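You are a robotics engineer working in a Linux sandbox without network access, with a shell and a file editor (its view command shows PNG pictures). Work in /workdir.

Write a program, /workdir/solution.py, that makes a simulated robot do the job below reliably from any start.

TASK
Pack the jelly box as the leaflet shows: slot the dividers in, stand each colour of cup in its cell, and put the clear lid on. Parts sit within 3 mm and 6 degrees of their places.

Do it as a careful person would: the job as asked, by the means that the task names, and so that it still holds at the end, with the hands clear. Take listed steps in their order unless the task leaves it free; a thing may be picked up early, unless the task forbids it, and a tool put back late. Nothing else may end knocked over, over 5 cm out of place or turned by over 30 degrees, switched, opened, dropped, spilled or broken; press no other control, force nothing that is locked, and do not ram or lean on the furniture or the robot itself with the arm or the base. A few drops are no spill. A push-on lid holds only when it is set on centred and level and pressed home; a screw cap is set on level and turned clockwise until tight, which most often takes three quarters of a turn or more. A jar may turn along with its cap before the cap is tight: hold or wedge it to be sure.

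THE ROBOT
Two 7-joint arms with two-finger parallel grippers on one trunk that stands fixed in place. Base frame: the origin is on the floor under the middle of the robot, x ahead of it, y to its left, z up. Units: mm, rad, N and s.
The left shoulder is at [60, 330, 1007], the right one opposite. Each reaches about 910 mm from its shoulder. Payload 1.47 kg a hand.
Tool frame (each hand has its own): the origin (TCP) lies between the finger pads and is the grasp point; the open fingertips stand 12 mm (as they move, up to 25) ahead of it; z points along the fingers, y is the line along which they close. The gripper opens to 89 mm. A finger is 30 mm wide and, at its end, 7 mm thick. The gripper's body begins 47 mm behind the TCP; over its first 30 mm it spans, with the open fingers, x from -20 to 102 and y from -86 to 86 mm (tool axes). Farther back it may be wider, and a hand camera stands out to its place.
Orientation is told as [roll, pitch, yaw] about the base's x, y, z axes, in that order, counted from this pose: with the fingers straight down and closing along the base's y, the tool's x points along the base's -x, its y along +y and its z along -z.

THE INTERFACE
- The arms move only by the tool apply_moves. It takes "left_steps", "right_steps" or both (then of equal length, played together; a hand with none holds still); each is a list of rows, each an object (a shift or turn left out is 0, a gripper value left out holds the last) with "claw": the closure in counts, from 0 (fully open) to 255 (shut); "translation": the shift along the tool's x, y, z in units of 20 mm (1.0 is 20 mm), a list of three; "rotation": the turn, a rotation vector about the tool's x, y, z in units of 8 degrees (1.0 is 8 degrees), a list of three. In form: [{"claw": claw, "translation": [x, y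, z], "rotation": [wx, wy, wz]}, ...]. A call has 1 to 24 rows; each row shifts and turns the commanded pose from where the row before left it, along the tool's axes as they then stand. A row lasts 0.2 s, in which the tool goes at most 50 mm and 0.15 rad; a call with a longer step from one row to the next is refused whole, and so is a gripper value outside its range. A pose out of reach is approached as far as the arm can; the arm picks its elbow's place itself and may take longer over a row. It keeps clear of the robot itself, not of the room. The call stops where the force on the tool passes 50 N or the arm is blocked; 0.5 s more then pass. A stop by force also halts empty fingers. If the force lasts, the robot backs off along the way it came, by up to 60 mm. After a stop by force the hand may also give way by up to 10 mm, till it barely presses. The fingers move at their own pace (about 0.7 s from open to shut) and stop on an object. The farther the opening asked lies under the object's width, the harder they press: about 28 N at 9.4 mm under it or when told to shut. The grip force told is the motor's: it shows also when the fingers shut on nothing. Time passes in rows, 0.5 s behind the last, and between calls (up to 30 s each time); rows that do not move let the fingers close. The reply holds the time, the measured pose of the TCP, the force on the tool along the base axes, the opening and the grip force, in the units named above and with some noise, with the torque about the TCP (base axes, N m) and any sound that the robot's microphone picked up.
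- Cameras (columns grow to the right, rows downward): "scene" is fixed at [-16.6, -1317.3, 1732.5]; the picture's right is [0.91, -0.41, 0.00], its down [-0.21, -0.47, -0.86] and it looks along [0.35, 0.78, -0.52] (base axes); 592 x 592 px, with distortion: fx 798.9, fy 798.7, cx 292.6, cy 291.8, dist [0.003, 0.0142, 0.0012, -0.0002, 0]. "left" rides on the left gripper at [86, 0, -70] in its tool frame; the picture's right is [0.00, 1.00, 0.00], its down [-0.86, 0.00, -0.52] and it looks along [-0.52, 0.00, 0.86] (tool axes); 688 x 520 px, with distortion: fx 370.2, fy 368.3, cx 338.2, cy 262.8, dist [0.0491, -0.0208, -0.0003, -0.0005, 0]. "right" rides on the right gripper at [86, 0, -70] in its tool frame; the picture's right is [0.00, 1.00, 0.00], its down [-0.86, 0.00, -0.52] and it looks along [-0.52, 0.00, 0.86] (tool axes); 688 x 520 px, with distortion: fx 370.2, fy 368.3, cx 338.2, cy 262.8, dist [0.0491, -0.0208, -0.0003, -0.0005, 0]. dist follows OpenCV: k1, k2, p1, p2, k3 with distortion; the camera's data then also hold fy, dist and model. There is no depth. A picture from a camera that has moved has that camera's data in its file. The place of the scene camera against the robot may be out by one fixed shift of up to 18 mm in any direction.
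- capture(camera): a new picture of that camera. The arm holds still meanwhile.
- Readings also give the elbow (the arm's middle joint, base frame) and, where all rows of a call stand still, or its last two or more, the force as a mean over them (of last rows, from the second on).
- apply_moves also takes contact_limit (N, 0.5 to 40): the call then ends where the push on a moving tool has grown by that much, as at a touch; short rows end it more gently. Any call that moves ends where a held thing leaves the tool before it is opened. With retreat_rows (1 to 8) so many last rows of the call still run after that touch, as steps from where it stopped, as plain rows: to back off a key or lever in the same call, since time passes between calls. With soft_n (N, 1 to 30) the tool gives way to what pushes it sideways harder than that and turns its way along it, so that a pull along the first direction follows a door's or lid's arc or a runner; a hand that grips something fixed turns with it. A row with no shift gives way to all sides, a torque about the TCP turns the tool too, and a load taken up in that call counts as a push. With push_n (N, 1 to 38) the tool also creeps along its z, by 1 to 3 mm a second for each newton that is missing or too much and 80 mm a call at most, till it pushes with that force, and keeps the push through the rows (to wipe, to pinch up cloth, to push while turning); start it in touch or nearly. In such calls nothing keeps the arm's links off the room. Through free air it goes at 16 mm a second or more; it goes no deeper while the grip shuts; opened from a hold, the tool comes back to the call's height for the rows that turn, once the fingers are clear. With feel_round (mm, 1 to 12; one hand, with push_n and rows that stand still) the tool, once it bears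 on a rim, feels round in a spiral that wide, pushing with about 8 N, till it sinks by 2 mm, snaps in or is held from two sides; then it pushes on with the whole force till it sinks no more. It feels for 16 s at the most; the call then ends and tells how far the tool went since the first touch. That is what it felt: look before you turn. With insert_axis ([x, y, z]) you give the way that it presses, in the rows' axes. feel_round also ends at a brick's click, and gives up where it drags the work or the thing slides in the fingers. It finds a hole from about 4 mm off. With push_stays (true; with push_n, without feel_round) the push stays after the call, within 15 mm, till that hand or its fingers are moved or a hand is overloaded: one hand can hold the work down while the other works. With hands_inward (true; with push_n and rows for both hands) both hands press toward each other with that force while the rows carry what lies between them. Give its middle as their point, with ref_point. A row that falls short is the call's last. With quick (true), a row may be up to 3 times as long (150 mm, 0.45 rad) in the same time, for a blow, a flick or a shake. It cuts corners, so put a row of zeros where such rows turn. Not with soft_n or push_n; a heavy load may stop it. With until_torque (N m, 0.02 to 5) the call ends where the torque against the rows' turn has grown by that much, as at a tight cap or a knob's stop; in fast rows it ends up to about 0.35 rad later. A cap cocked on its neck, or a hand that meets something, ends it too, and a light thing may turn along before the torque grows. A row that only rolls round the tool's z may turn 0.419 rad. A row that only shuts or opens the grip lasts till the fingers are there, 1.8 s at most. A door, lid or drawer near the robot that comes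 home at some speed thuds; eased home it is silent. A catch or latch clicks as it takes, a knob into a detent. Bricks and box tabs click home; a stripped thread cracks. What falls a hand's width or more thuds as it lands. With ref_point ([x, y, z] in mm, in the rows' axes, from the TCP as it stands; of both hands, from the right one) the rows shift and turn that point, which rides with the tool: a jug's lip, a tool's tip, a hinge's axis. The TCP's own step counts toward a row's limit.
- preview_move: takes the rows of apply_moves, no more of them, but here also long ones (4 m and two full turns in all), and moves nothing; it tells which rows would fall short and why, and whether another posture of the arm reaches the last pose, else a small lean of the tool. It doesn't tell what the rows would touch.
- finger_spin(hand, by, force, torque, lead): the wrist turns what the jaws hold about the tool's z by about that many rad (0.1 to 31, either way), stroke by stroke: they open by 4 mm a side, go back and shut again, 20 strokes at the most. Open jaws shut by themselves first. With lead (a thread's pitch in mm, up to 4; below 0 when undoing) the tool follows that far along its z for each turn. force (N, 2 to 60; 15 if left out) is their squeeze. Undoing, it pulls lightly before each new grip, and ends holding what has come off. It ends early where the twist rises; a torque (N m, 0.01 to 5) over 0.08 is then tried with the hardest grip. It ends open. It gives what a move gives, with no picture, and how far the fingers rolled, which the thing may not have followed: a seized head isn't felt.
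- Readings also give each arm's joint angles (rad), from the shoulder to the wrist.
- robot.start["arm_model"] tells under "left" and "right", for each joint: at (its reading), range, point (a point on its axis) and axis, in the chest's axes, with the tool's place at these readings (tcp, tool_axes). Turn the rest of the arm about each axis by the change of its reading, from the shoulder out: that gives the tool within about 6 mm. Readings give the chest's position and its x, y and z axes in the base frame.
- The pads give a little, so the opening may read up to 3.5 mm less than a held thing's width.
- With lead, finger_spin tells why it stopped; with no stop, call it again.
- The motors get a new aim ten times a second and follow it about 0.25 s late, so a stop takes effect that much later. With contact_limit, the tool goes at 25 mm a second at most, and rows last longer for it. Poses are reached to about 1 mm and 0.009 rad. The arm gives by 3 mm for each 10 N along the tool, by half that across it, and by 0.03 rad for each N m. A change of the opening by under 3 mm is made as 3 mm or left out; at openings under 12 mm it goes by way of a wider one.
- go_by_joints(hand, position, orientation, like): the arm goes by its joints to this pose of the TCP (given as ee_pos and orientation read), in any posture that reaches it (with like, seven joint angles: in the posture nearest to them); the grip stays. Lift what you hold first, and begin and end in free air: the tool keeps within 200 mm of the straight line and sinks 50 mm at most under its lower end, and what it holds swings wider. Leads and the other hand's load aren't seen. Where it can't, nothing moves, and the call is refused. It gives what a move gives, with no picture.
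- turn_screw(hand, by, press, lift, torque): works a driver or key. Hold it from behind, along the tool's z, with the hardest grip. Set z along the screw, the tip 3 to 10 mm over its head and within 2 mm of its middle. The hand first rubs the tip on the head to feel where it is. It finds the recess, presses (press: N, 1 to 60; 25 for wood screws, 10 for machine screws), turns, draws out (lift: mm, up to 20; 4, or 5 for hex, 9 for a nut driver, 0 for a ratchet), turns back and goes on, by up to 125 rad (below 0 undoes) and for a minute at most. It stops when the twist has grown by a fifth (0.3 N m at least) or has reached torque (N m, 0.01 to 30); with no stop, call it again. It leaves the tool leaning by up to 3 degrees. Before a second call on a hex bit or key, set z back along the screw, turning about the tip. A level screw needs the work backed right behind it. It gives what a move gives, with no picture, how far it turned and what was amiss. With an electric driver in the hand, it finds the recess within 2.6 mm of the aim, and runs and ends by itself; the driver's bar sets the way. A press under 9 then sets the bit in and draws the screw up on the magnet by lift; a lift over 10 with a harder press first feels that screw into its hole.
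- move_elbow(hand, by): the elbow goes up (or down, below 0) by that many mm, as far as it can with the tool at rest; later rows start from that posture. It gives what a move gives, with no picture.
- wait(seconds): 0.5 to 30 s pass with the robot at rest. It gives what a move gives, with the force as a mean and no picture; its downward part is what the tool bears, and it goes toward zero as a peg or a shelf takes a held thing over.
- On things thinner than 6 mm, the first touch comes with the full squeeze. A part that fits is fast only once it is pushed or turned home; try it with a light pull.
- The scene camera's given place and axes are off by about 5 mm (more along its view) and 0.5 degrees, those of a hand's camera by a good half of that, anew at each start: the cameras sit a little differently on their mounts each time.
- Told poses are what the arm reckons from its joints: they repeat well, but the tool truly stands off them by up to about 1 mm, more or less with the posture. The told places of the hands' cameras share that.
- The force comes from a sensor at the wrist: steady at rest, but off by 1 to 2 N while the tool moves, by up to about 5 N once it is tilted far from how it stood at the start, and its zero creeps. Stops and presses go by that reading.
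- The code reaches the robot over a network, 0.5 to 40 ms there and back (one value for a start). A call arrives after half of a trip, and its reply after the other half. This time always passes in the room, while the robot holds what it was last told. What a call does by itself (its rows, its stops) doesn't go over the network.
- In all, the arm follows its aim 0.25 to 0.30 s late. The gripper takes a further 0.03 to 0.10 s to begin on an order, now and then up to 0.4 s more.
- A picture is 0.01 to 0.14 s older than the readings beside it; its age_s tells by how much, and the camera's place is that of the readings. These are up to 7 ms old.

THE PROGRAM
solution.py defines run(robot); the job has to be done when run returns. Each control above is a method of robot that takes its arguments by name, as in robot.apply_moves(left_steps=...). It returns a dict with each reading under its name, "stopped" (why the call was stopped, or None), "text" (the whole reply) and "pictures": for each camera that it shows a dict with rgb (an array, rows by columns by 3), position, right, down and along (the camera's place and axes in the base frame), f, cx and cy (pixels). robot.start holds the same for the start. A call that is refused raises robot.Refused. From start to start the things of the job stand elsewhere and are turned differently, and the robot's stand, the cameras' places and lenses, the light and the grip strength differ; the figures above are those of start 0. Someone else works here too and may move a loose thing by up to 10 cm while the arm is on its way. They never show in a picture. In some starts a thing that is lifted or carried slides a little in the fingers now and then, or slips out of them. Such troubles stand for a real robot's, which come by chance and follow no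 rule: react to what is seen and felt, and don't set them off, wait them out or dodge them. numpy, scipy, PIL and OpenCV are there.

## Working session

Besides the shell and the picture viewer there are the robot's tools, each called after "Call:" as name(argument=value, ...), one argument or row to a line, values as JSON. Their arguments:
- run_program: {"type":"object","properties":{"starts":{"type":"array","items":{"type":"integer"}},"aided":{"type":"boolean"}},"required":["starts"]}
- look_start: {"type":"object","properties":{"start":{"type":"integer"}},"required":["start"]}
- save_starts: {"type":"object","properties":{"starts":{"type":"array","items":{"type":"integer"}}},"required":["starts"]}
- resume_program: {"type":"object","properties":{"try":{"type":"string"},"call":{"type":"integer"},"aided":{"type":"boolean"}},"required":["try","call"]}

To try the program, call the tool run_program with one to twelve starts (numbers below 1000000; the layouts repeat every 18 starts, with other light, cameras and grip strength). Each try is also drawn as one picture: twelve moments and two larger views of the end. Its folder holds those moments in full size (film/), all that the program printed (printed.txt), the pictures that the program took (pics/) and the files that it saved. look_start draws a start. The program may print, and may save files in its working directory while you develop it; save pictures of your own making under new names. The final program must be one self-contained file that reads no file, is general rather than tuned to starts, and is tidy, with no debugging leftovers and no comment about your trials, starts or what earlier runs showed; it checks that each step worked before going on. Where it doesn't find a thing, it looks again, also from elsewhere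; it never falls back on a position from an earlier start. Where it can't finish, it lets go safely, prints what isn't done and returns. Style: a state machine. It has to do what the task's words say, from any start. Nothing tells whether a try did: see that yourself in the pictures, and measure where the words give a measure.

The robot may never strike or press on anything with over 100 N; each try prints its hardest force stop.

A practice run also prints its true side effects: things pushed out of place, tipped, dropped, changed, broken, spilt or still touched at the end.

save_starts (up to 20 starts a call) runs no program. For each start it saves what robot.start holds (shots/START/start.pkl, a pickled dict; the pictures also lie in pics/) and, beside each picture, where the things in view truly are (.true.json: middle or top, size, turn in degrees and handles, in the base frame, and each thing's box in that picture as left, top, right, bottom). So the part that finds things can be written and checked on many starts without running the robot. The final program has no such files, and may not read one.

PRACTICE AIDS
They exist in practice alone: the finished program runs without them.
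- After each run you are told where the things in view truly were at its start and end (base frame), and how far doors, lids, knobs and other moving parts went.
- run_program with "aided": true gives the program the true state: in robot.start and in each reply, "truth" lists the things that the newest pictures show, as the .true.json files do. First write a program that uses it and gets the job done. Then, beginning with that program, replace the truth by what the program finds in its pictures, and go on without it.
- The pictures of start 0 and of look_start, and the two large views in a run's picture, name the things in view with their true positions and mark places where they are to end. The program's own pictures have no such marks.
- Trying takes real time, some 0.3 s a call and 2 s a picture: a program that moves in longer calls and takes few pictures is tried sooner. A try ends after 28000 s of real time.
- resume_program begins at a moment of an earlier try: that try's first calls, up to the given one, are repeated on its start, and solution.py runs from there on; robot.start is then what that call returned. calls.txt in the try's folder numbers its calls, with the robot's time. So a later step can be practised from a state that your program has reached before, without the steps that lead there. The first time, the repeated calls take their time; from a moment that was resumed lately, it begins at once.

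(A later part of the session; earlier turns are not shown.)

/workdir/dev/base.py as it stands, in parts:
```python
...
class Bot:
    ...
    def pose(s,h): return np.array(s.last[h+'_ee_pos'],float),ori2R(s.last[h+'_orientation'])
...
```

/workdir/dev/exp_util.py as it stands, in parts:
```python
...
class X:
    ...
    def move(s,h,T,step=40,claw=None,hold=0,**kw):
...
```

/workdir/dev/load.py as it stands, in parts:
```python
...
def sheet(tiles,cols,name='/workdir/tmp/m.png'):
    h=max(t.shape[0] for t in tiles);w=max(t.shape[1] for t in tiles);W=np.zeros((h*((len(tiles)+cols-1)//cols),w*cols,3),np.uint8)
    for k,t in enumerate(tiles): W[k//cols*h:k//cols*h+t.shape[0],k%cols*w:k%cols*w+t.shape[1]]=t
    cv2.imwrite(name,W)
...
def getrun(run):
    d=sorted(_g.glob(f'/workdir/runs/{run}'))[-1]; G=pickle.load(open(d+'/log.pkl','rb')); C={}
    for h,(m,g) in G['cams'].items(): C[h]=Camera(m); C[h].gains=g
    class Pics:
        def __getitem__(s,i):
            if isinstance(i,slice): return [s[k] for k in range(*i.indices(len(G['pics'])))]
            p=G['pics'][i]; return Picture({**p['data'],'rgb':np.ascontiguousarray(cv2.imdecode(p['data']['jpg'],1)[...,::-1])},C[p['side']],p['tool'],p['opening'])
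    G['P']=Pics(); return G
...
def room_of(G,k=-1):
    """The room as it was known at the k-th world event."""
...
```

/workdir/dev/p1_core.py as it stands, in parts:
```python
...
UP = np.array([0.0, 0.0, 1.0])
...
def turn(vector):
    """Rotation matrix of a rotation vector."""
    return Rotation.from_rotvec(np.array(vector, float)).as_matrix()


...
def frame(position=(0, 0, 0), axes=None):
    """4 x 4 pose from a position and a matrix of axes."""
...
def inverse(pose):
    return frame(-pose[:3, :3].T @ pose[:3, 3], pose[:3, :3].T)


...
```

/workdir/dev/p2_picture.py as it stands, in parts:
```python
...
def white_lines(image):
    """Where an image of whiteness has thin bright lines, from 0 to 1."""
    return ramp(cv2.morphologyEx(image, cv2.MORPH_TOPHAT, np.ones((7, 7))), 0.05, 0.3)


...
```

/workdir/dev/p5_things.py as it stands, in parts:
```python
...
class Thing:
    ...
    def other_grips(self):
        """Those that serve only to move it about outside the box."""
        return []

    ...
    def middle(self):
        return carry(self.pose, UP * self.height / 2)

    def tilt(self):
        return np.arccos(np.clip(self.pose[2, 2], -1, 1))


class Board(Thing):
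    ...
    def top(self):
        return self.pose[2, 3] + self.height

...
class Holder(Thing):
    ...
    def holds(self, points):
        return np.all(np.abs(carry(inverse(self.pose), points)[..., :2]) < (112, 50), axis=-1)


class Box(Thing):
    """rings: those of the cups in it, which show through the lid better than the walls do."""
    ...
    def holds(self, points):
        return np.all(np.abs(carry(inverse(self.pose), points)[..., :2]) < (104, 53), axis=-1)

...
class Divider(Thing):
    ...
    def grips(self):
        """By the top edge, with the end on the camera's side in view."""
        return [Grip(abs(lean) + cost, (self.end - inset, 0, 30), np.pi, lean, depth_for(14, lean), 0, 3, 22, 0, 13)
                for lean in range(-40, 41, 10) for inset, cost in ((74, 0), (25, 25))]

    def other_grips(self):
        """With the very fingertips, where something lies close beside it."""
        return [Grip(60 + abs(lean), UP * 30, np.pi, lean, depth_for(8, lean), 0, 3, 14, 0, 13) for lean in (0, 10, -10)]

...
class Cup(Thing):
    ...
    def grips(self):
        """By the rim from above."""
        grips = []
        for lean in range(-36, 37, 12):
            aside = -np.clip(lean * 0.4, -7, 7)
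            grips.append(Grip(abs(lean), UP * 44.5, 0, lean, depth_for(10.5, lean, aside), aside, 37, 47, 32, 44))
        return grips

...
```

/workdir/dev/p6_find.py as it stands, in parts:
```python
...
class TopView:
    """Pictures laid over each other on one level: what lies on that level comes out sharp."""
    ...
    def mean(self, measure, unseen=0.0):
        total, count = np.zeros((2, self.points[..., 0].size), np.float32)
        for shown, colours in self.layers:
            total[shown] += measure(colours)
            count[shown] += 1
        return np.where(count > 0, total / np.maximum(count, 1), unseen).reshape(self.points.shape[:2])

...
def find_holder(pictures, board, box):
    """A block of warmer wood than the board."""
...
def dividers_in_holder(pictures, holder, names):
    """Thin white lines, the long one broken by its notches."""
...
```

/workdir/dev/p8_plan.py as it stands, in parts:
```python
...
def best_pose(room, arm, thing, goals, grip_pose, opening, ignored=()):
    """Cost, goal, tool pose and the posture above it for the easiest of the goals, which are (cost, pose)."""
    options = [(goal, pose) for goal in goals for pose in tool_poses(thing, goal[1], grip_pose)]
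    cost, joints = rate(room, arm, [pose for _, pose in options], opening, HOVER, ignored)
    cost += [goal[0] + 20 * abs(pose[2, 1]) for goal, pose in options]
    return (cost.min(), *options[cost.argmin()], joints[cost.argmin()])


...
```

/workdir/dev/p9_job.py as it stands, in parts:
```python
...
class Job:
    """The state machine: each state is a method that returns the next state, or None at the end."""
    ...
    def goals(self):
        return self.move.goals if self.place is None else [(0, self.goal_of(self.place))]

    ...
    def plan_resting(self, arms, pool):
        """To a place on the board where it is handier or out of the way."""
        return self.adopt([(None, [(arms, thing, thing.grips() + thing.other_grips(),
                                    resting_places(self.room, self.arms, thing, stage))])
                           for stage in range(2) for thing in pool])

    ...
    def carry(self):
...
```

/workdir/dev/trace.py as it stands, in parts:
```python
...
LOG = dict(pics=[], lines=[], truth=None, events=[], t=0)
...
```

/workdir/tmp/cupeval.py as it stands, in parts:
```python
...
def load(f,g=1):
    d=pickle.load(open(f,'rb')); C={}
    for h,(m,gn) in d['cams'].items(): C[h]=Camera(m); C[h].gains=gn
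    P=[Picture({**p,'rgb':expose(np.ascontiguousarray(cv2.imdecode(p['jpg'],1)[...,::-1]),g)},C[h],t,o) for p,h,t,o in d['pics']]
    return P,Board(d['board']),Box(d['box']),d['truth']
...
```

```bash
cd /workdir; sed -n 291,560p dev/p9*.py
```

```text
            fit = thing.refit(self.views, room.covers(thing))
            if fit.share < 0.8:
                score, cup = search_cup(self.views, thing, room)
                say('refound', fit.share, score, true_of(cup, cup.pose))  # DEV
                if score > max(fit.share * fit.in_all() + 0.1, 0.45):
                    thing.pose = cup.pose
        self.measure(thing, self.views)
        if isinstance(thing, Divider) and thing.fallen():
            thing.find_top(self.views)
        if self.place is not None and self.is_seated(thing, self.place, 5.0) and self.confirm(thing, self.views):
            return self.choose
        self.move = plan_move(room, [self.arm], thing, self.move.grips, self.goals())
        if self.move is None:
            return self.choose
        return self.drag if isinstance(self.move.grip, Press) else self.grasp

    def drag(self):
        arm, thing, grip = self.arm, self.move.thing, self.move.grip
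        _, _, pose, above = best_pose(self.room, arm, thing, [(0, thing.pose)], grip.pose, 0)
        _, (_, goal), _, _ = best_pose(self.room, arm, thing, self.move.goals, grip.pose, 0, (thing,))
        travel(self.room, arm, above)
        touched = arm.lower(raised(pose, -9), 3, arm.weigh()) is not None and arm.pose[2, 3] < pose[2, 3] + 3
        if touched:
            arm.glide(shifted(arm.pose, (goal - thing.pose)[:3, 3]), 4, push_n=4)
            say('dragged', (goal - thing.pose)[:3, 3], (arm.pose - pose)[:3, 3], arm.wrench, arm.stopped)  # DEV
            thing.pose = goal
        arm.rise(HOVER, 8)
        if not touched:
            raise Setback(f"the fingers missed the {thing.name}")
        return self.choose

    def grasp(self):
        """Comes down on the thing, with a last look on the way unless the other hand holds it, and shuts the fingers."""
        arm, thing, grip = self.arm, self.move.thing, self.move.grip
        _, _, pose, above = best_pose(self.room, arm, thing, [(0, thing.pose)], grip.pose, grip.wide)
        travel(self.room, arm, above)
        if self.other().load is None:
            self.measure(thing, self.views + [arm.look()])
        pose = min(tool_poses(thing, thing.pose, grip.pose), key=lambda option: gap_between(option, pose)[1])
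        free = arm.weigh()
        clear = all(arm.lower(raised(pose, height), 4, free) is None for height in (36, 20, 0))
        if isinstance(grip, Pinch) and (not clear or arm.lower(raised(pose, -6), 2.5, free) is not None):
            say('touched', (inverse(arm.pose) @ pose)[:3, 3], arm.wrench - free)  # DEV
            pose = raised(pose, np.clip(arm.pose[2, 3] + grip.clearance - pose[2, 3], -4, 4))
        miss, arm.grip = (inverse(arm.pose) @ pose)[:3, 3], grip
        if np.hypot(*miss[:2]) < 2.5 and miss[2] < 2.5:
            arm.set_opening(grip.tight)
            if arm.squeeze < 7 and grip.tight:
                arm.set_opening(grip.tight - 3)
        say('grip', thing.name, arm.side, 'cost', round(grip.cost), round(self.move.cost), miss, arm.opening, arm.squeeze, arm.stopped or '')  # DEV
        if not arm.holds():
            arm.set_opening(grip.wide)
            arm.glide(raised(arm.pose, HOVER), 15)
            raise Setback(f"the fingers missed the {thing.name}")
        arm.load, arm.load_pose = thing, frame(miss * [1, 0, 1]) @ inverse(grip.pose)
        self.origin, self.nudge, self.tries = pose @ inverse(grip.pose), np.zeros(3), 0
        return self.lift

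    def lift(self):
        """Lifts the load clear, or has the other hand let go of it."""
        giver = self.other()
        if giver.load is None:
            self.arm.rise(20, 4)
            self.arm.rise(HOVER - 20)
        else:
            giver.load, self.origin = None, None
            giver.set_opening(giver.grip.loose)
            giver.glide(raised(giver.pose, HOVER), 8)
            self.park(giver)
        return self.carry

    def hand_over(self):
        """The other hand is to take the divider by its faces."""
        thing, taker = self.arm.carried(), self.other()
        if not (self.plan_packing([taker], [thing], self.open_places()) or self.plan_resting([taker], [thing])):
            raise Setback(f"the {taker.side} hand can't take the {thing.name} over")
        self.arm = taker
        taker.set_opening(self.move.grip.wide)
        return self.grasp

    def check_box(self, picture):
        """Corrects the box's pose from a picture. Tells whether it was still there."""
        fit = self.room.box.refit([picture], self.room.covers(self.room.box))
        trace('fit', self, self.room.box, fit)  # DEV
        if fit.share > 0.35:
            self.put_box(fit.pose)
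        return fit.share > 0.35

    def measure_box(self, pictures):
        if not any([self.check_box(picture) for picture in pictures]):
            raise Setback("the box is not where it was")

    def hold_over(self, height):
        """Holds the load over its place, looks at both and aims anew. Tells whether the box is still there."""
        arm, thing = self.arm, self.move.thing
        across, self.hand_side = self.target[:3, 1], -self.hand_side
        aside = thing.aside * (self.hand_side * across + np.cross(across, UP) / 2)
        if not arm.glide(shifted(self.target, UP * height + aside), 8, contact_limit=5):
            arm.rise(HOVER - height)
            raise Setback(f"something is in the way of the {thing.name}")
        picture = arm.look()
        fit = arm.carried().refit_held(picture)
        trace('held', self, thing, fit)  # DEV
        if fit.share > 0.3:
            arm.load_pose = inverse(arm.pose) @ fit.pose
        if not self.check_box(picture):
            return False
        options = tool_poses(thing, self.goal_of(self.place), inverse(arm.load_pose))
        self.target = shifted(min(options, key=lambda pose: np.dot(gap_between(pose, self.target), (1, 100))), self.nudge)
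        if self.room.hand_room(arm, self.target[None], self.move.grip.loose, (thing,))[0] < -1:
            raise Setback(f"the {thing.name} can't be set down as it is held")
        return True

    def carry(self):
        arm, thing = self.arm, self.move.thing
        for held in (inverse(arm.load_pose), self.move.grip.pose):
            cost, _, self.target, above = best_pose(self.room, arm, thing, self.goals(), held, self.move.grip.loose, (thing,))
            if np.isfinite(cost):
                break
        else:
            raise Setback(f"the {thing.name} can't be set down as it is held")
        travel(self.room, arm, above)
        if self.passing:
            arm.glide(self.target, 15)
            return self.hand_over
        if self.place is None:
            return self.set_down
        return self.align if self.hold_over(HOVER) else self.search_box

    def align(self):
        """Looks from just over the goal till the aim stays the same."""
        for _ in range(4):
            aim = self.target
            if not self.hold_over(self.move.thing.mouth):
                return self.search_box
            if np.hypot(*(self.target - aim)[:2, 3]) < 1.2 and gap_between(self.target, aim)[1] < 0.02:
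                break
        return self.set_down

    def search_box(self):
        box = self.room.box
        self.arm.rise(HOVER - self.move.thing.mouth)
        pictures = [self.look_at(box.middle(), spot=(30, side * 60, 270)) for side in (-1, 1)]
        fit = find_box(pictures, box.pose[2, 3], box.pose[:2, 3] + [[-260], [260]], self.arm.carried().covers())
        self.tries += 3
        if fit.share < 0.35 or self.tries > 9:
            raise Setback("the box is not where it was")
        self.put_box(fit.pose)
        return self.carry

    def set_down(self):
        """Lowers the load till it bears. If it catches on the way, the torque tells where, and so which way to shift it."""
        arm, thing, borne = self.arm, self.move.thing, None
        free = arm.weigh()
        for height, force in thing.legs:
            if borne is None:
                borne = arm.lower(shifted(self.target, UP * height), force, free)
                if height > 0: say('leg', height, (arm.pose[:2, 3] - self.target[:2, 3]))  # DEV
        short = arm.pose[2, 3] - self.target[2, 3]
        say('down', round(short, 1), (arm.pose[:2, 3] - self.target[:2, 3]), borne)  # DEV
        if short < (2 * SLIDE if self.place is None else SLIDE):
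            return self.let_go
        if self.place is None:
            arm.rise(HOVER - short, 5)
            raise Setback(f"something is in the way of the {thing.name}")
        foot = arm.carried().pose[:3, 3] - arm.pose[:3, 3]
        spot = np.cross(UP, borne[3:] - np.cross(foot, borne[:3]))
        self.nudge, self.tries = self.nudge + thing.dodge * spot / np.linalg.norm(spot), self.tries + 2
        say('caught at', spot / borne[2], 'nudge', self.nudge)  # DEV
        arm.rise(thing.mouth - short, 5)
        if self.tries > 9:
            raise Setback(f"the {thing.name} doesn't go in")
        return self.align

    def let_go(self):
        arm = self.arm
        arm.load.pose, arm.load.moved = shifted(self.target, -self.nudge) @ arm.load_pose, True
        arm.load = None
        arm.set_opening(self.move.grip.loose)
        arm.rise(20, 5)
        arm.rise(HOVER - 20)
        return self.choose if self.place is None else self.verify

    def confirm(self, thing, pictures):
        """Measures the box and the thing in the same pictures, and notes the thing as seated if it is."""
        self.measure_box(pictures)
        self.measure(thing, pictures)
        if self.is_seated(thing, self.place, 2.0):
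            self.seated[self.place] = thing
            self.contents_checked &= len(self.seated) != STEPS[-1][0]
        return self.place in self.seated

    def verify(self):
        """Looks whether the thing sits in its place. If not, it stays loose and is taken again."""
        self.confirm(self.move.thing, self.look_twice(self.move.thing, yaw_of(self.goal_of(self.place))))
        return self.choose

    def check_contents(self):
        """After a setback, and before the lid goes on, all must still sit right. The cups beside a turned divider come out."""
        room, box = self.room, self.room.box
        pictures = self.look_twice(box, yaw_of(box.pose), 180)
        self.measure_box(pictures)
        before, turned = dict(self.seated), []
        for index, thing in sorted(before.items()):
            del self.seated[index]
            if isinstance(thing, Cup):
                self.measure(thing, pictures)
            elif not thing.long:
                thing.find_twist(pictures, room.covers(thing))
            if self.is_seated(thing, index, 2.4 if isinstance(thing, Cup) else 4):
                if not isinstance(thing, Cup) or all(divider.distance(thing.middle()) > 45 for divider in turned):
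                    self.seated[index] = thing
            elif isinstance(thing, Divider):
                turned.append(thing)
        self.contents_checked = len(self.seated) == len(before)
        box.rings = [Ring(carry(inverse(box.pose) @ cup.pose, UP * cup.height))
                     for cup in self.seated.values() if isinstance(cup, Cup) and len(self.seated) == STEPS[-1][0]]
        return self.choose

    # ---- states: trouble and the end

    def recover(self):
        """Puts a load back where it came from, or else on the board; with empty hands, looks at the whole table afresh."""
        self.contents_checked = False
        if self.arm.load is None and self.other().load is not None:
            self.take_over(self.other())
        arm = self.arm
        if arm.load is not None and not arm.holds():
            self.room.things.remove(arm.load)
            arm.load = None
            arm.rise(max(self.room.floor + 120 - arm.pose[2, 3], 0))
        if arm.load is None:
            return self.survey
        goals = [(-20, self.origin)] * (self.origin is not None) + resting_places(self.room, self.arms, arm.load, 0)
        self.move, self.place, self.passing = Move(0, arm, arm.load, arm.grip, [], goals), None, False
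        self.nudge, self.tries = np.zeros(3), 0
        return self.carry

    def give_up(self):
        try:
            for arm in self.arms:
                if arm.load is not None:
                    arm.load = None
                    arm.glide(shifted(arm.pose, -UP * 300), 3, contact_limit=3)
                    arm.set_opening(arm.grip.loose)
                    arm.rise(HOVER)
            for arm in self.arms:
                self.park(arm)
        except (Setback, self.robot.Refused) as setback:
            print("setback:", setback)
        print("Not done:", ", ".join(name for index, (name, _) in enumerate(Box.places()) if index not in self.seated))

    def finish(self):
        for arm in self.arms:
            self.park(arm)
        print("The box is packed and the lid is on.")


def run(robot):
    Job(robot).run()
```

```bash
cd /workdir; cat tmp/d7.py; cat dev/drop2.py; cat dev/build.py; cat dev/load.py; ls tmp/surv
```

```text
import os,sys
sys.argv=sys.argv[:1]+['1','0']
exec(open('/workdir/tmp/cupeval.py').read().split("if __name__")[0])
for f in sorted(_g.glob('tmp/surv/*.pkl'))[int(os.environ['PART'])::2]+['x']:
    if f=='x':
        G=getrun('019_start39'); P=G['P'][0:24]; w=[e for e in G['events'] if e['kind']=='world'][0]; board,box=Board(w['board']),Box(w['box'])
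    else: P,board,box,T=load(f)
    h=find_holder(P,board,box); LOG['lines']=[]
    D=list(dividers_in_holder(P,h,['long divider']+['short divider']*3))
    print(f[9:-4],len(D),[tuple(np.abs(carry(inverse(h.pose),d.pose[:3,3])[:2]).round().astype(int).tolist()) for d in D],[l[2:] for l in LOG['lines']],flush=True)


_lift, _rng = Job.lift, None
def _drop(self):
    global _rng
    arm, thing = self.arm, self.move.thing
    if not self.robot.start.get('truth'): return _lift(self)
    if _rng is None:
        _rng = np.random.default_rng(int(abs(self.robot.start['left_ee_pos'][0] * 10 + self.room.box.pose[0, 3] * 100))); self.dropped = set()
    key = len(self.seated)
    if isinstance(thing, Divider) or self.place is None or key in self.dropped or key not in (4, 7, 9, 11, 12):
        return _lift(self)
    self.dropped.add(key); f = _rng.choice([0, 0.2, 0.4, 0.6, 0.75, 0.75, 1.0]); arm.rise(20, 4); arm.rise(HOVER - 20)
    _, _, self.target, above = best_pose(self.room, arm, thing, self.goals(), inverse(arm.load_pose), self.move.grip.loose, (thing,))
    stops = np.array([arm.joints] + route(self.room, arm, above))
    at = lambda f: np.array([np.interp(f * (len(stops) - 1), np.arange(len(stops)), stops[:, k]) for k in range(7)])
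    for k in range(1, int(f * (len(stops) - 1)) + 1): arm.swing(stops[k])
    if f > 0 and f * (len(stops) - 1) % 1 > .02: arm.swing(at(f))
    goal = arm.linkage.forward(at(max(f, 0) + 0.15))[0][0]; way = (goal[:3, 3] - arm.pose[:3, 3]) @ arm.pose[:3, :3]
    arm.load = None; say('DROP', thing.name, f, arm.pose[:3, 3]); print('drop', thing.name, f)
    arm._rows([{"translation": (way / 60).clip(-1.4, 1.4).tolist(), "claw": 125} for k in range(3)])
    arm.load = thing; self.complaints = []; self.carries = 0; arm.set_opening(self.move.grip.tight)
_drop.__name__ = 'lift'; Job.lift = _drop
_find = find_cups
def find_cups(pictures, board, box, seated):
    cups, guesses = _find(pictures, board, box, seated)
    doubt = [c for c in cups if c.tilt() > .3][:1] if not seated and LOG['truth'] else []
    return [c for c in cups if c not in doubt], [Cup(flat(*(board.pose[:2, 3] + [200, 300]), 760), c.colour) for c in doubt] + doubt + guesses
import glob,sys
src=''.join(open(f).read() for f in sorted(glob.glob('/workdir/dev/p[0-9]*.py')))
if 'final' in sys.argv: src=''.join(l for l in src.splitlines(True) if '# DEV' not in l)
else: src+=''.join(open(f'/workdir/dev/{n}.py').read() for n in ['trace']+sys.argv[1:])
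compile(src,'solution.py','exec'); open('/workdir/solution.py','w').write(src); print(len(src.splitlines()),'lines')
import glob as _g
for _f in sorted(_g.glob('/workdir/dev/p[0-9]*.py'))+['/workdir/dev/exp_util.py','/workdir/dev/trace.py']: exec(compile(open(_f).read(),_f,'exec'))
def meanpose(M): return frame(np.mean([m[:3,3] for m in M],0),Rotation.from_matrix([m[:3,:3] for m in M]).mean().as_matrix())
def draw(p,sets,scale=1.5,crop=None,gamma=0.75):
    im=(255*(p.rgb[...,::-1]/255.)**gamma).astype(np.uint8); o=np.zeros(2)
    if crop: im=im[crop[1]:crop[3],crop[0]:crop[2]];o=np.array(crop[:2])
    im=cv2.resize(im,None,fx=scale,fy=scale,interpolation=cv2.INTER_CUBIC)
    for P,c in sets:
        P=np.asarray(P); uv=p.project(P) if P.shape[-1]==3 else P
        for u in (uv-o+.5)*scale-.5:
            if abs(u).max()<1e4: cv2.circle(im,(int(round(u[0])),int(round(u[1]))),1 if scale>=1.5 else 0,c,-1)
    return im
def sheet(tiles,cols,name='/workdir/tmp/m.png'):
    h=max(t.shape[0] for t in tiles);w=max(t.shape[1] for t in tiles);W=np.zeros((h*((len(tiles)+cols-1)//cols),w*cols,3),np.uint8)
    for k,t in enumerate(tiles): W[k//cols*h:k//cols*h+t.shape[0],k%cols*w:k%cols*w+t.shape[1]]=t
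    cv2.imwrite(name,W)
NOMINAL=frame((86,0,-70),np.array([[0,1,0],[-0.856,0,-0.517],[-0.517,0,0.856]]).T)
NOMINAL[:3,:3]=Rotation.from_matrix(NOMINAL[:3,:3]).as_matrix()
def loadrun(run):
    L=pickle.load(open(f'/workdir/runs/{run}/log.pkl','rb'))
    M={h:meanpose([inverse(l['told'])@Picture.told_pose(l['pic']) for l in L if l['hand']==h]) for h in set(l['hand'] for l in L)-{'scene'}}
    C={h:Camera(M[h]) for h in M}
    for l in L:
        if l['hand']!='scene': l['P']=Picture(l['pic'],C[l['hand']],l['told'],l['opening'])
    return L
def truth_of(s):
    import json
    seen={}
    for c in ('scene','left','right'):
        for t in json.load(open(f'/workdir/shots/{s%18}/pics/000_{c}.true.json'))['things']: seen[(t['name'],tuple(t['centre']))]=t
    return list(seen.values())
VERBOSE=True

def getrun(run):
    d=sorted(_g.glob(f'/workdir/runs/{run}'))[-1]; G=pickle.load(open(d+'/log.pkl','rb')); C={}
    for h,(m,g) in G['cams'].items(): C[h]=Camera(m); C[h].gains=g
    class Pics:
        def __getitem__(s,i):
            if isinstance(i,slice): return [s[k] for k in range(*i.indices(len(G['pics'])))]
            p=G['pics'][i]; return Picture({**p['data'],'rgb':np.ascontiguousarray(cv2.imdecode(p['data']['jpg'],1)[...,::-1])},C[p['side']],p['tool'],p['opening'])
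    G['P']=Pics(); return G
def make(name,pose):
    return Cup(pose,name.split()[0]) if 'cup' in name else Divider(pose,name) if 'divider' in name else {'lid':Lid,'box':Box}[name](pose)
def oldsets():
    for s,d in pickle.load(open('/workdir/tmp/sets.pkl','rb')).items():
        C={}
        for h,(m,g) in d['cams'].items(): C[h]=Camera(m); C[h].gains=g
        yield s,[Picture(p,C[h],t,o) for p,h,t,o in d['pics']],Board(d['board']),Box(d['box'])
def truepose(G,i,thing):
    n=thing.name.replace(' cup',' jelly cup'); c=[t for t in G['pics'][i]['truth'] if n in t['name']]
    return min(c,key=lambda t:np.linalg.norm(thing.middle()-t['centre'])) if c else None
def marks(p,thing,pose=None):
    o=[px for _,_,px,_ in outline_in(p,thing,thing.pose if pose is None else pose,(),1)]
    return np.vstack(o) if o else np.zeros((0,2))
class FakeRobot:
    def __init__(s,G):
        s.start=dict(G['start']); s.start['pictures']={h:[p['data'] for p in G['pics'] if p['side']==h][0] for h in('left','right')}
def room_of(G,k=-1):
    """The room as it was known at the k-th world event."""
    w=[e for e in G['events'] if e['kind']=='world'][k]; R=FakeRobot(G); arms=[Arm(R,'right'),Arm(R,'left')]
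    for a in arms: a.camera.mount,a.camera.gains=G['cams'][a.side]; a.joints=a.linkage.solve(a.parking)[0][0]; a.pose=a.parking
    room=Room(arms,w['box'][2,3]-9); room.box=Box(w['box']); room.board=Board(w['board']); room.things=[make(*t) for t in w['things']]
    P=G['P'][w['n']-24:w['n']] if k not in(0,) and w['n']>40 else G['P'][0:24]
    room.holder=find_holder(P,room.board,room.box)
    room.map_clutter(agreed_points([DepthMap(a,b) for a,b in zip(P[::2],P[1::2])]))
    return room,arms,P
def rawrun(run):
    """Pictures of a run without log.pkl: list of (number, side, data)."""
    import json
    out=[]
    for f in sorted(_g.glob(f'/workdir/runs/{run}/pics/*.json'),key=lambda f:int(f.split('/')[-1].split('_')[0])):
        n,side=f.split('/')[-1][:-5].split('_')[:2]
        if side in('left','right'): out.append((int(n),side,{**json.load(open(f)),'file':f[:-4]+'png'}))
    return out
def rawpic(item,C,opening=0):
    n,side,d=item
    return Picture({**d,'rgb':np.ascontiguousarray(cv2.imread(d['file'])[...,::-1])},C[side],Picture.told_pose(d)@inverse(NOMINAL),opening)
def rawsetup(run):
    R=rawrun(run)[2:]; C={h:Camera(NOMINAL.copy()) for h in('left','right')}
    P=[rawpic(r,C) for r in R[:24]]
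    box=Box(find_box(P,769).pose)
    for k in (24,31):
        box.pose=calibrate([rawpic(r,C) for r in R[k:k+7]],box,0)
    return R,C,P,box
010_start0.pkl
010_start2.pkl
011_start12.pkl
011_start14.pkl
011_start3.pkl
011_start5.pkl
011_start7.pkl
011_start9.pkl
012_start19.pkl
012_start22.pkl
012_start24.pkl
012_start26.pkl
012_start28.pkl
012_start31.pkl
012_start33.pkl
012_start35.pkl
013_start1.pkl
013_start14.pkl
013_start4.pkl
013_start6.pkl
013_start7.pkl
013_start8.pkl
014_start19.pkl
014_start22.pkl
015_start22.pkl
015_start24.pkl
015_start28.pkl
016_start22.pkl
016_start24.pkl
017_start10.pkl
017_start11.pkl
017_start13.pkl
017_start15.pkl
017_start16.pkl
017_start17.pkl
017_start4.pkl
017_start5.pkl
018_start108.pkl
018_start109.pkl
018_start110.pkl
018_start111.pkl
018_start113.pkl
```

```bash
cd /workdir; cat tmp/cupeval.py; cat > tmp/d8.py <<'EOF'
import os,sys
sys.argv=sys.argv[:1]+['1','0']
exec(open('/workdir/tmp/cupeval.py').read().split("if __name__")[0])
tiles=[]
for f in ['015_start22','012_start22','016_start22']:
    P,board,box,T=load(f'tmp/surv/{f}.pkl')
    h=find_holder(P,board,box); LOG['lines']=[]
    D=list(dividers_in_holder(P,h,['long divider']+['short divider']*3))
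    print(f,board.top(),box.pose[:3,3],h.pose[:3,3],LOG['lines'])
    view = TopView(P, h.pose[2,3]+35, h.pose[:2, 3] + [[-150], [150]], 1.5)
    w=view.mean(whiteness); l=white_lines(w)
    tiles+= [cv2.resize(np.dstack([(255*(w-3.5)/2.2).clip(0,255).astype(np.uint8)]*3),None,fx=2,fy=2), cv2.resize(np.dstack([(255*l).astype(np.uint8)]*3),None,fx=2,fy=2)]
sheet(tiles,2)
EOF
python3 tmp/d8.py; grep -n "lon\|sho" runs/015_start22/log.txt | head
```

```text
import sys,os
os.environ['OMP_NUM_THREADS']='1'; os.environ['OPENBLAS_NUM_THREADS']='1'
exec(open('/workdir/dev/load.py').read())
cv2.setNumThreads(1)
if os.environ.get('PATCH'): exec(open(os.environ['PATCH']).read())
def expose(rgb,g):
    if g==1: return rgb
    v=np.arange(256.); u=np.where(v<200,v,200+55*np.arctanh(np.clip((v-200)/56,0,.99)))*g
    return np.where(u<200,u,200+55*np.tanh((u-200)/55)).round().astype(np.uint8)[rgb]
def load(f,g=1):
    d=pickle.load(open(f,'rb')); C={}
    for h,(m,gn) in d['cams'].items(): C[h]=Camera(m); C[h].gains=gn
    P=[Picture({**p,'rgb':expose(np.ascontiguousarray(cv2.imdecode(p['jpg'],1)[...,::-1]),g)},C[h],t,o) for p,h,t,o in d['pics']]
    return P,Board(d['board']),Box(d['box']),d['truth']
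if __name__=='__main__':
  g=float(sys.argv[1]); part=int(sys.argv[2])
  F=[f'tmp/surv/{k}.pkl' for k in '010_start2 011_start14 011_start5 011_start7 012_start33 013_start6 017_start10 017_start11 017_start13 017_start16 018_start110 018_start113'.split()]
  for f in F[part::2]:
    P,board,box,T=load(f,g)
    tops, sides = [TopView(P, board.top() + height) for height in (Cup.height, 14)]
    lab=[labelled_cup(P, spot, board, box) for spot in tops.peaks(tops.discs(Cup.label), 0.77) if board.inset(spot)>-150]
    def istrue(c): return any(n==c.colour and np.linalg.norm(c.middle()-m)<12 and abs(np.degrees(c.tilt())-t)<20 for n,m,t in T)
    got=[c for s,c in lab if s>.5 and istrue(c)]
    out=f"{f[9:-4]:14} lab {len(got)}/{sum(t<10 for _,_,t in T)} min {min([s for s,c in lab if istrue(c)]):.2f} false {max([s for s,c in lab if not istrue(c)]+[0]):.2f} |"
    for colour in COLOURS:
        if sum(c.colour==colour for c in got)>=2 and colour!='orange': continue
        patches = ndimage.gaussian_filter(np.maximum(tops.like(colour), sides.like(colour)), 3)
        spots=[s for s in sides.peaks(patches,0.12) if board.inset(s)>-150 and all(np.linalg.norm((s-c.middle())[:2])>20 for c in got)][:8]
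        R=[cup_at(P,colour,s,board,box) for s in spots]
        need=2-sum(c.colour==colour for c in got)
        tr=sorted([round(s,2) for s,c in R if istrue(c)])[::-1]
        fa=[(s,c) for s,c in R if not istrue(c) and not any(np.linalg.norm((c.middle()-m)[:2])<20 for n,m,t in T)]
        b=max(fa,key=lambda p:p[0]) if fa else None
        out+=f" {colour[:3]}({need}) {' '.join(map(str,tr))} f{b[0]:.2f}{'B' if box.holds(b[1].middle()) else ''}" if b else f" {colour[:3]}({need}) {' '.join(map(str,tr))} f-"
        if len(tr)<need or (need and tr[need-1]<=.6): out+=' !!'
    print(out,flush=True)
015_start22 768.6474572267612 [674.   60.1 768.6] [ 578.  -184.   768.6] ['0 lon [0.56, 0.39, 0.52, 0.53]']
012_start22 768.3713601349979 [674.6  60.8 768.4] [ 578.  -184.   768.4] ['0 sho [0.83, 0.57, 0.87, 0.87]', '0 sho [0.83, 0.45, 0.83, 0.77]', '0 lon [0.83, 0.45, 0.77, 0.73]', '0 sho [0.77, 0.03]']
016_start22 768.3974572267613 [674.9  60.5 768.4] [ 578.  -184.   768.4] ['0 sho [0.76, 0.42, 0.93, 0.92]', '0 sho [0.76, 0.42, 0.89, 0.93]', '0 sho [0.76, 0.42, 0.89, 0.72]', '0 lon [0.76, 0.42]']
11:160 lon [0.56, 0.39, 0.53, 0.52]
27:160 world lid[-1.9  1.   0.7] lon[ 1.1  0.4 -0.9] sho[ 0.1 -0.2  0.1] sho[-0.5  0.   0.1] sho[-0.2 -0.4  0.1] gre[-2.  -2.  -0.4] red[ 0.   0.  -0.4] pur[-2.   1.  -0.4] pur[-3.   0.  -0.4] ora[ 3.   3.  -0.4] ora[ 0.   0.  -0.4] gre[-1.  -1.  -1.3] red[ 1.  -1.  -1.3]
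30:197 fit long divider p39 [100  94] [112  94] moved [0.1 1.4 0.8] [ 0.  -1.1  0.9] err[-0.2  0.5 -0. ] tilt 0/0 yaw0.2
31:197 seat long divider [-177.5 -212.4    1.3] [79.7  0. ]
33:199 fit long divider p40 [101  94 106] [112  94 106] moved [ 0.2 -0.1 -0.3] [-0.   0.3 -0.1] err[-0.1  0.7 -0.3] tilt 0/0 yaw0.1
34:210 grip long divider right cost 10 18 [0.1 0.4 0.7] 2.40 24.60 
36:213 DROP long divider 0.00 [ 542.1 -154.4  881.9]
37:216 DIP long divider 0.00 22.90
38:216 SETBACK the long divider has slipped out of the fingers
43:289 sho [0.62, 0.32, 0.84, 0.83]
```

View /workdir/tmp/m.png

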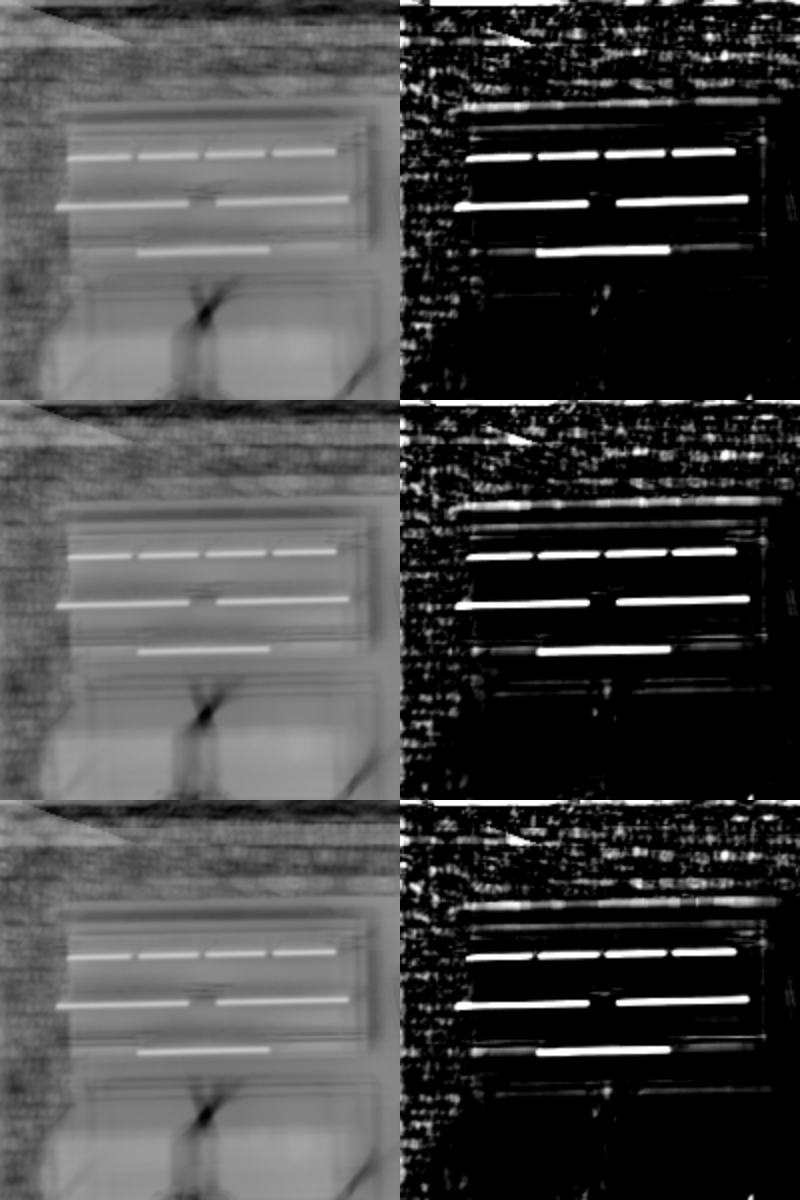

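```bash
cd /workdir; sed -n 1,30p runs/015_start22/log.txt | cut -c1-220
```

```text
0 == survey p0 cpu1
76 == find_table p24 cpu2
76 table 765.50 [673.   58.3 765.5] 0.67
76 == calibrate_cameras p24 cpu12
113 cal [674.1  59.7 766.8] [0.9 1.  1.  1.  0.8 0.7 0.8] [ 1.4 -0.8 -0.4]
123 touch True 772.65 [0.  0.3 0.5]
125 cal [674.1  59.7 768.6] [0.9 0.9 1.  1.  0.8 0.7 0.7] [ 0.1  0.7 -1.6]
160 cal [675.5  61.  768.6] [0.9 0.9 0.9 1.  0.9 0.9 0.9] [-1.8 -1.2 -8.9]
160 == recognise p38 cpu20
160 box [np.float64(0.76), np.float64(0.76)]
160 lon [0.56, 0.39, 0.53, 0.52]
160 in place l 0.07
160 in place s 0.08
160 in place s 0.06
160 in place s 0.13
160 dropped l False 0.65 0.60
160 dropped l True 0.29 0.12
160 dropped s False 0.73 0.58
160 dropped s True 0.31 0.57
160 dropped s False 0.71 0.53
160 dropped s True 0.31 0.56
160 dropped s False 0.69 0.55
160 dropped s True 0.31 0.57
160 [('gre', 0, 1.0), ('red', 0, 1.0), ('pur', 0, 0.99), ('pur', 0, 0.98), ('ora', 0, 0.88), ('ora', 0, 0.84)]
160 [('gre', 84, 0.93), ('gre', 0, 0.48)]
160 [('red', 84, 0.97), ('red', 84, 0.5), ('red', 84, 0.5), ('red', 84, 0.47), ('red', 84, 0.39), ('red', 0, 0.39), ('red', 0, 0.37)]
160 world lid[-1.9  1.   0.7] lon[ 1.1  0.4 -0.9] sho[ 0.1 -0.2  0.1] sho[-0.5  0.   0.1] sho[-0.2 -0.4  0.1] gre[-2.  -2.  -0.4] red[ 0.   0.  -0.4] pur[-2.   1.  -0.4] pur[-3.   0.  -0.4] ora[ 3.   3.  -0.4] ora[ 0.   
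160 == choose p38 cpu65
160 == inspect p38 cpu65
197 fit long divider p39 [100  94] [112  94] moved [0.1 1.4 0.8] [ 0.  -1.1  0.9] err[-0.2  0.5 -0. ] tilt 0/0 yaw0.2
```

```bash
cd /workdir; cat dev/trace.py; cat tmp/d5.py | head -40; cat tmp/d6.py | head -30; ls runs | tail -12
```

```text
import pickle, time, traceback
np.set_printoptions(precision=1, suppress=True, linewidth=200)
LOG = dict(pics=[], lines=[], truth=None, events=[], t=0)
def say(*a):
    LOG['lines'].append(f"{LOG['t']:.0f} " + ' '.join(f'{x:.2f}' if isinstance(x, (float, np.floating)) else str(x) for x in a))
def true_of(thing, pose):
    n = thing.name.replace(' cup', ' jelly cup').replace('box', 'box base')
    c = [t for t in LOG['truth'] or [] if n in t['name']]
    if not c: return ''
    m = carry(pose, UP * {'lid': 39, 'box': 15}.get(thing.name, thing.height / 2))
    t = min(c, key=lambda t: np.linalg.norm(m - t['centre']))
    tilt = np.degrees(np.arccos(np.clip(pose[2, 2], -1, 1)))
    return f"err{m - t['centre']} tilt {tilt:.0f}/{t['tilt']}" + ('' if 'cup' in n else f" yaw{wrap(np.degrees(yaw_of(pose)) - t['yaw'], 180):.1f}")
def trace(kind, who, *a):
    if kind == 'read':
        LOG['t'] = who.reply.get('t', 0); LOG.setdefault('reads', []).append((LOG['t'], who.side, LOG.get('state'), who.asked, who.opening, who.squeeze, who.load and who.load.name, who.pose, who.wrench, who.stopped))
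        if who.load is not None and (who.squeeze < 5 or not who.holds()): say('DIP', who.load.name, who.opening, who.squeeze)
    if kind == 'look':
        LOG['truth'] = a[0].get('truth'); d = dict(a[0]['pictures'][who.side]); rgb = d.pop('rgb')
        d['jpg'] = cv2.imencode('.jpg', np.asarray(rgb)[..., 2::-1], [cv2.IMWRITE_JPEG_QUALITY, 96, cv2.IMWRITE_JPEG_SAMPLING_FACTOR, cv2.IMWRITE_JPEG_SAMPLING_FACTOR_444])[1]
        LOG['pics'].append(dict(side=who.side, data=d, tool=who.pose, opening=who.opening, truth=LOG['truth'], state=LOG.get('state'), mount=who.camera.mount, joints=who.joints))
    if kind == 'state':
        LOG['state'] = a[0].__name__; LOG['job'] = who; say('==', LOG['state'], f"p{len(LOG['pics'])} cpu{time.process_time():.0f}")
    if kind == 'world':
        say('world', ' '.join(f"{t.name[:3]}{true_of(t, t.pose)[3:].split(' tilt')[0] or t.middle()}" for t in who.room.things))
        LOG['events'].append(dict(kind='world', n=len(LOG['pics']), heights=who.room.clutter.heights.astype(np.float32), box=who.room.box.pose, board=who.room.board.pose, things=[(t.name, t.pose) for t in who.room.things]))
    if kind in ('fit', 'held'):
        thing, fit = a; d = inverse(thing.pose) @ fit.pose
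        say(kind, thing.name, f"p{len(LOG['pics']) - 1}", fit.hits, fit.seen, 'moved', carry(d, UP * thing.height / 2) - UP * thing.height / 2, np.degrees(turn_vector(d[:3, :3])), true_of(thing, fit.pose))
        LOG['events'].append(dict(kind=kind, n=len(LOG['pics']), k=len(fit.seen), name=thing.name, before=thing.pose, after=fit.pose, box=who.room.box.pose, things=[(t.name, t.pose) for t in who.room.things if t is not thing]))
_run = run
def run(robot):
    try: _run(robot)
    except Exception: print(traceback.format_exc()[-900:]); say(traceback.format_exc())
    finally:
        job = LOG.pop('job'); LOG['cams'] = {a.side: (a.camera.mount, a.camera.gains) for a in job.arms}; LOG['complaints'] = job.complaints
        LOG['start'] = {k: v for k, v in robot.start.items() if k != 'pictures'}
        open('log.txt', 'w').write('\n'.join(LOG['lines'])); pickle.dump(LOG, open('log.pkl', 'wb'))
exec(open('/workdir/dev/load.py').read())
import collections
for d in sorted(_g.glob('runs/017_*'))+['runs/019_start39','runs/019_start44']:
    G=pickle.load(open(d+'/log.pkl','rb')); c=collections.Counter(); worst=collections.Counter(); run=0; last=None
    for r in G['reads']:
        if r[2]!=last: run=0; last=r[2]
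        if r[9]: c[r[2]]+=1; run+=1; worst[r[2]]=max(worst[r[2]],run)
    print(d,dict(c),dict(worst))
print(set(r[9] for r in G['reads']).__repr__()[:300])
exec(open('/workdir/dev/load.py').read())
def scan(P,dv,hid):
    yaws=np.radians(np.arange(-17,17.1,1))
    return yaws,np.array([best_shift(P,dv,dv.pose@flat(0,0,0,y),grid(1,1),2.5,hid)[1] for y in yaws])
for run in [d.split('/')[-1] for d in sorted(_g.glob('runs/017_*'))]+['019_start44']:
    G=getrun(run)
    for e in G['events']:
        if e['kind']=='fit' and e['name']=='box' and (G['pics'][e['n']-1]['state']=='check_contents' or (run=='019_start44' and e['n'] in (98,105,187,194))):
            if e['n']==G.get('last'): continue
            G['last']=e['n']; P=G['P'][e['n']-2:e['n']]; things=[make(*t) for t in e['things']]; out=[]
            for dv in things:
                if dv.name=='short divider':
                    hid=Box(e['box']).covers()+[k for t in things if t is not dv for k in t.covers()]
                    y,s=scan(P,dv,hid); k=s.argmax(); tr=truepose(G,e['n']-1,dv)
                    fit=fit_outline(P,dv,dv.pose@flat(0,0,0,y[k]),(1,1,1,0,0,2),(4,3),hid)
                    out.append(f"{np.degrees(y[k]):.0f}:{s[k]:.2f} at0 {s[17]:.2f} fit {fit.share:.2f} {fit.hits}/{fit.seen} err {wrap(np.degrees(yaw_of(fit.pose))-tr['yaw'],180):.1f} |")
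            print(run,e['n'],*out)
017_start17
017_start4
017_start5
018_start108
018_start109
018_start110
018_start111
018_start112
018_start113
019_start113
019_start39
019_start44
```

```bash
cd /workdir; cat > tmp/n1.py <<'EOF'
import sys,time
exec(open('/workdir/dev/load.py').read())
run=sys.argv[1]
G=getrun(run); W=[e for e in G['events'] if e['kind']=='world']
print(len(W))
for k,w in enumerate(W):
    T={}
    for i in range(w['n']-24,w['n']):
        for t in G['pics'][i]['truth'] or []: T[(t['name'],tuple(np.round(np.array(t['centre'])/4)))]=t
    box=Box(w['box'])
    print(k,w['n'],[(t['name'][:3],carry(inverse(box.pose),t['centre']).round().tolist(),t['tilt']) for t in T.values() if 'cup' in t['name'] and box.holds(np.array(t['centre'],float)) and t['tilt']>5])
print(G['pics'][-1]['truth'][0])
EOF
python3 tmp/n1.py 019_start113; python3 tmp/n1.py 019_start39
```

```text
7
0 38 []
1 96 [('pur', [-33.0, 26.0, 36.0], 46)]
2 134 [('pur', [-24.0, 27.0, 31.0], 34)]
3 175 [('gre', [26.0, -30.0, 27.0], 180), ('pur', [-26.0, 29.0, 21.0], 84)]
4 205 [('gre', [26.0, -30.0, 27.0], 180), ('pur', [-27.0, 29.0, 21.0], 84)]
5 241 [('gre', [26.0, -30.0, 27.0], 180), ('pur', [-26.0, 30.0, 21.0], 84)]
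6 265 [('gre', [26.0, -30.0, 27.0], 180), ('pur', [-26.0, 29.0, 21.0], 84)]
{'name': 'blue gift box base', 'centre': [654.0, -34.0, 784.0], 'size': [222.0, 120.0, 30.0], 'yaw': -86.0, 'tilt': 0, 'foot_top_z': [769.0, 799.0]}
9
0 38 []
1 64 []
2 124 []
3 172 []
4 214 [('pur', [74.0, -31.0, 33.0], 129)]
5 256 [('pur', [77.0, -31.0, 33.0], 131)]
6 289 [('pur', [77.0, -30.0, 33.0], 131)]
7 313 [('pur', [76.0, -32.0, 33.0], 131)]
8 339 [('pur', [77.0, -31.0, 33.0], 131)]
{'name': 'blue gift box base', 'centre': [440.0, 51.0, 784.0], 'size': [222.0, 120.0, 30.0], 'yaw': -36.0, 'tilt': 0, 'foot_top_z': [769.0, 799.0]}
```

```bash
cd /workdir; cat > tmp/n2.py <<'EOF'
import sys,time
exec(open('/workdir/dev/load.py').read())
G=getrun('019_start39'); room,arms,P=room_of(G,4)
print([(t.name,carry(inverse(room.box.pose),t.middle()).round().tolist()) for t in room.things])
job=Job.__new__(Job); job.room,job.arms=room,arms
base=[t for t in room.things if not(t.name=='purple cup' and room.box.holds(t.middle()))]
def test(mid,tilt,head):
    pose=room.box.pose@frame(mid,turn(UP*np.radians(head))@turn([0,np.radians(tilt),0]))@frame(-UP*23)
    pose[:3,:3]=turn(UP*np.arctan2(pose[1,2],pose[0,2]))@turn([0,np.radians(tilt),0]); 
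    cup=Cup(pose,'purple'); room.things=base+[cup]; t=time.time()
    best=[]
    for g in cup.grips()+cup.other_grips():
        c=min(best_pose(room,a,cup,[(0,cup.pose)],g.pose,g.wide)[0] for a in arms)
        if np.isfinite(c): best.append(round(g.cost))
    ok=job.plan_resting(arms,[cup])
    print(mid,tilt,head,'grips',best[:8],len(best),'rest',ok and (round(job.move.grip.cost),round(job.move.cost),round(np.degrees(Cup(job.move.goals[0][1],'red').tilt()))),f'{time.time()-t:.0f}s',flush=True)
for head in (0,45,90,180,270):
    test((77,-31,29),131,head)
for head in (0,90,180,270):
    c=np.array([np.cos(np.radians(head)),np.sin(np.radians(head))])
    test((*(np.array([75.7,-25.2])+c*1),31),34,head)
    test((*(np.array([75.7,-25.2])+c*7),36),46,head)
test((75.7,-25.2,27),180,0)
test((75.7,-25.2,21),84,0)
test((75.7,-25.2,21),84,90)
EOF
timeout 550 python3 tmp/n2.py
```

```text
[('long divider', [0.0, -0.0, 19.0]), ('short divider', [-50.0, 0.0, 19.0]), ('short divider', [-0.0, 0.0, 19.0]), ('short divider', [50.0, 0.0, 19.0]), ('purple cup', [-76.0, 26.0, 26.0]), ('green cup', [-26.0, 26.0, 27.0]), ('orange cup', [26.0, 24.0, 27.0]), ('red cup', [75.0, 26.0, 27.0]), ('orange cup', [-26.0, -26.0, 26.0]), ('lid', [-257.0, 118.0, 27.0]), ('green cup', [194.0, -63.0, 7.0]), ('red cup', [81.0, -86.0, 16.0])]
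(77, -31, 29) 131 0 grips [120, 120] 2 rest False 6s
(77, -31, 29) 131 45 grips [] 0 rest False 4s
(77, -31, 29) 131 90 grips [] 0 rest False 4s
(77, -31, 29) 131 180 grips [125, 125] 2 rest False 4s
(77, -31, 29) 131 270 grips [] 0 rest False 3s
(np.float64(76.7), np.float64(-25.2), 31) 34 0 grips [36, 24, 12, 12, 24, 36] 6 rest (12, 35, 0) 3s
(np.float64(82.7), np.float64(-25.2), 36) 46 0 grips [36, 24, 12, 0, 12, 24, 36, 45] 23 rest (12, 26, 0) 5s
(np.float64(75.7), np.float64(-24.2), 31) 34 90 grips [36, 24, 12, 12, 24, 36, 45, 45] 14 rest (12, 36, 0) 8s
(np.float64(75.7), np.float64(-18.2), 36) 46 90 grips [12, 12, 45, 50, 45, 50, 42, 47] 18 rest (12, 39, 0) 5s
(np.float64(74.7), np.float64(-25.2), 31) 34 180 grips [36, 24, 12, 24, 36] 5 rest (12, 37, 0) 3s
(np.float64(68.7), np.float64(-25.2), 36) 46 180 grips [12, 45, 50, 45, 50, 52, 52, 57] 11 rest (12, 38, 0) 2s
(np.float64(75.7), np.float64(-26.2), 31) 34 270 grips [36, 24, 12, 12, 24, 36, 45, 45] 16 rest (12, 28, 0) 4s
(np.float64(75.7), np.float64(-32.2), 36) 46 270 grips [36, 24, 12, 0, 12, 24, 36, 45] 27 rest (0, 21, 0) 4s
(75.7, -25.2, 27) 180 0 grips [120, 120] 2 rest False 13s
(75.7, -25.2, 21) 84 0 grips [] 0 rest False 6s
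(75.7, -25.2, 21) 84 90 grips [] 0 rest False 7s
```

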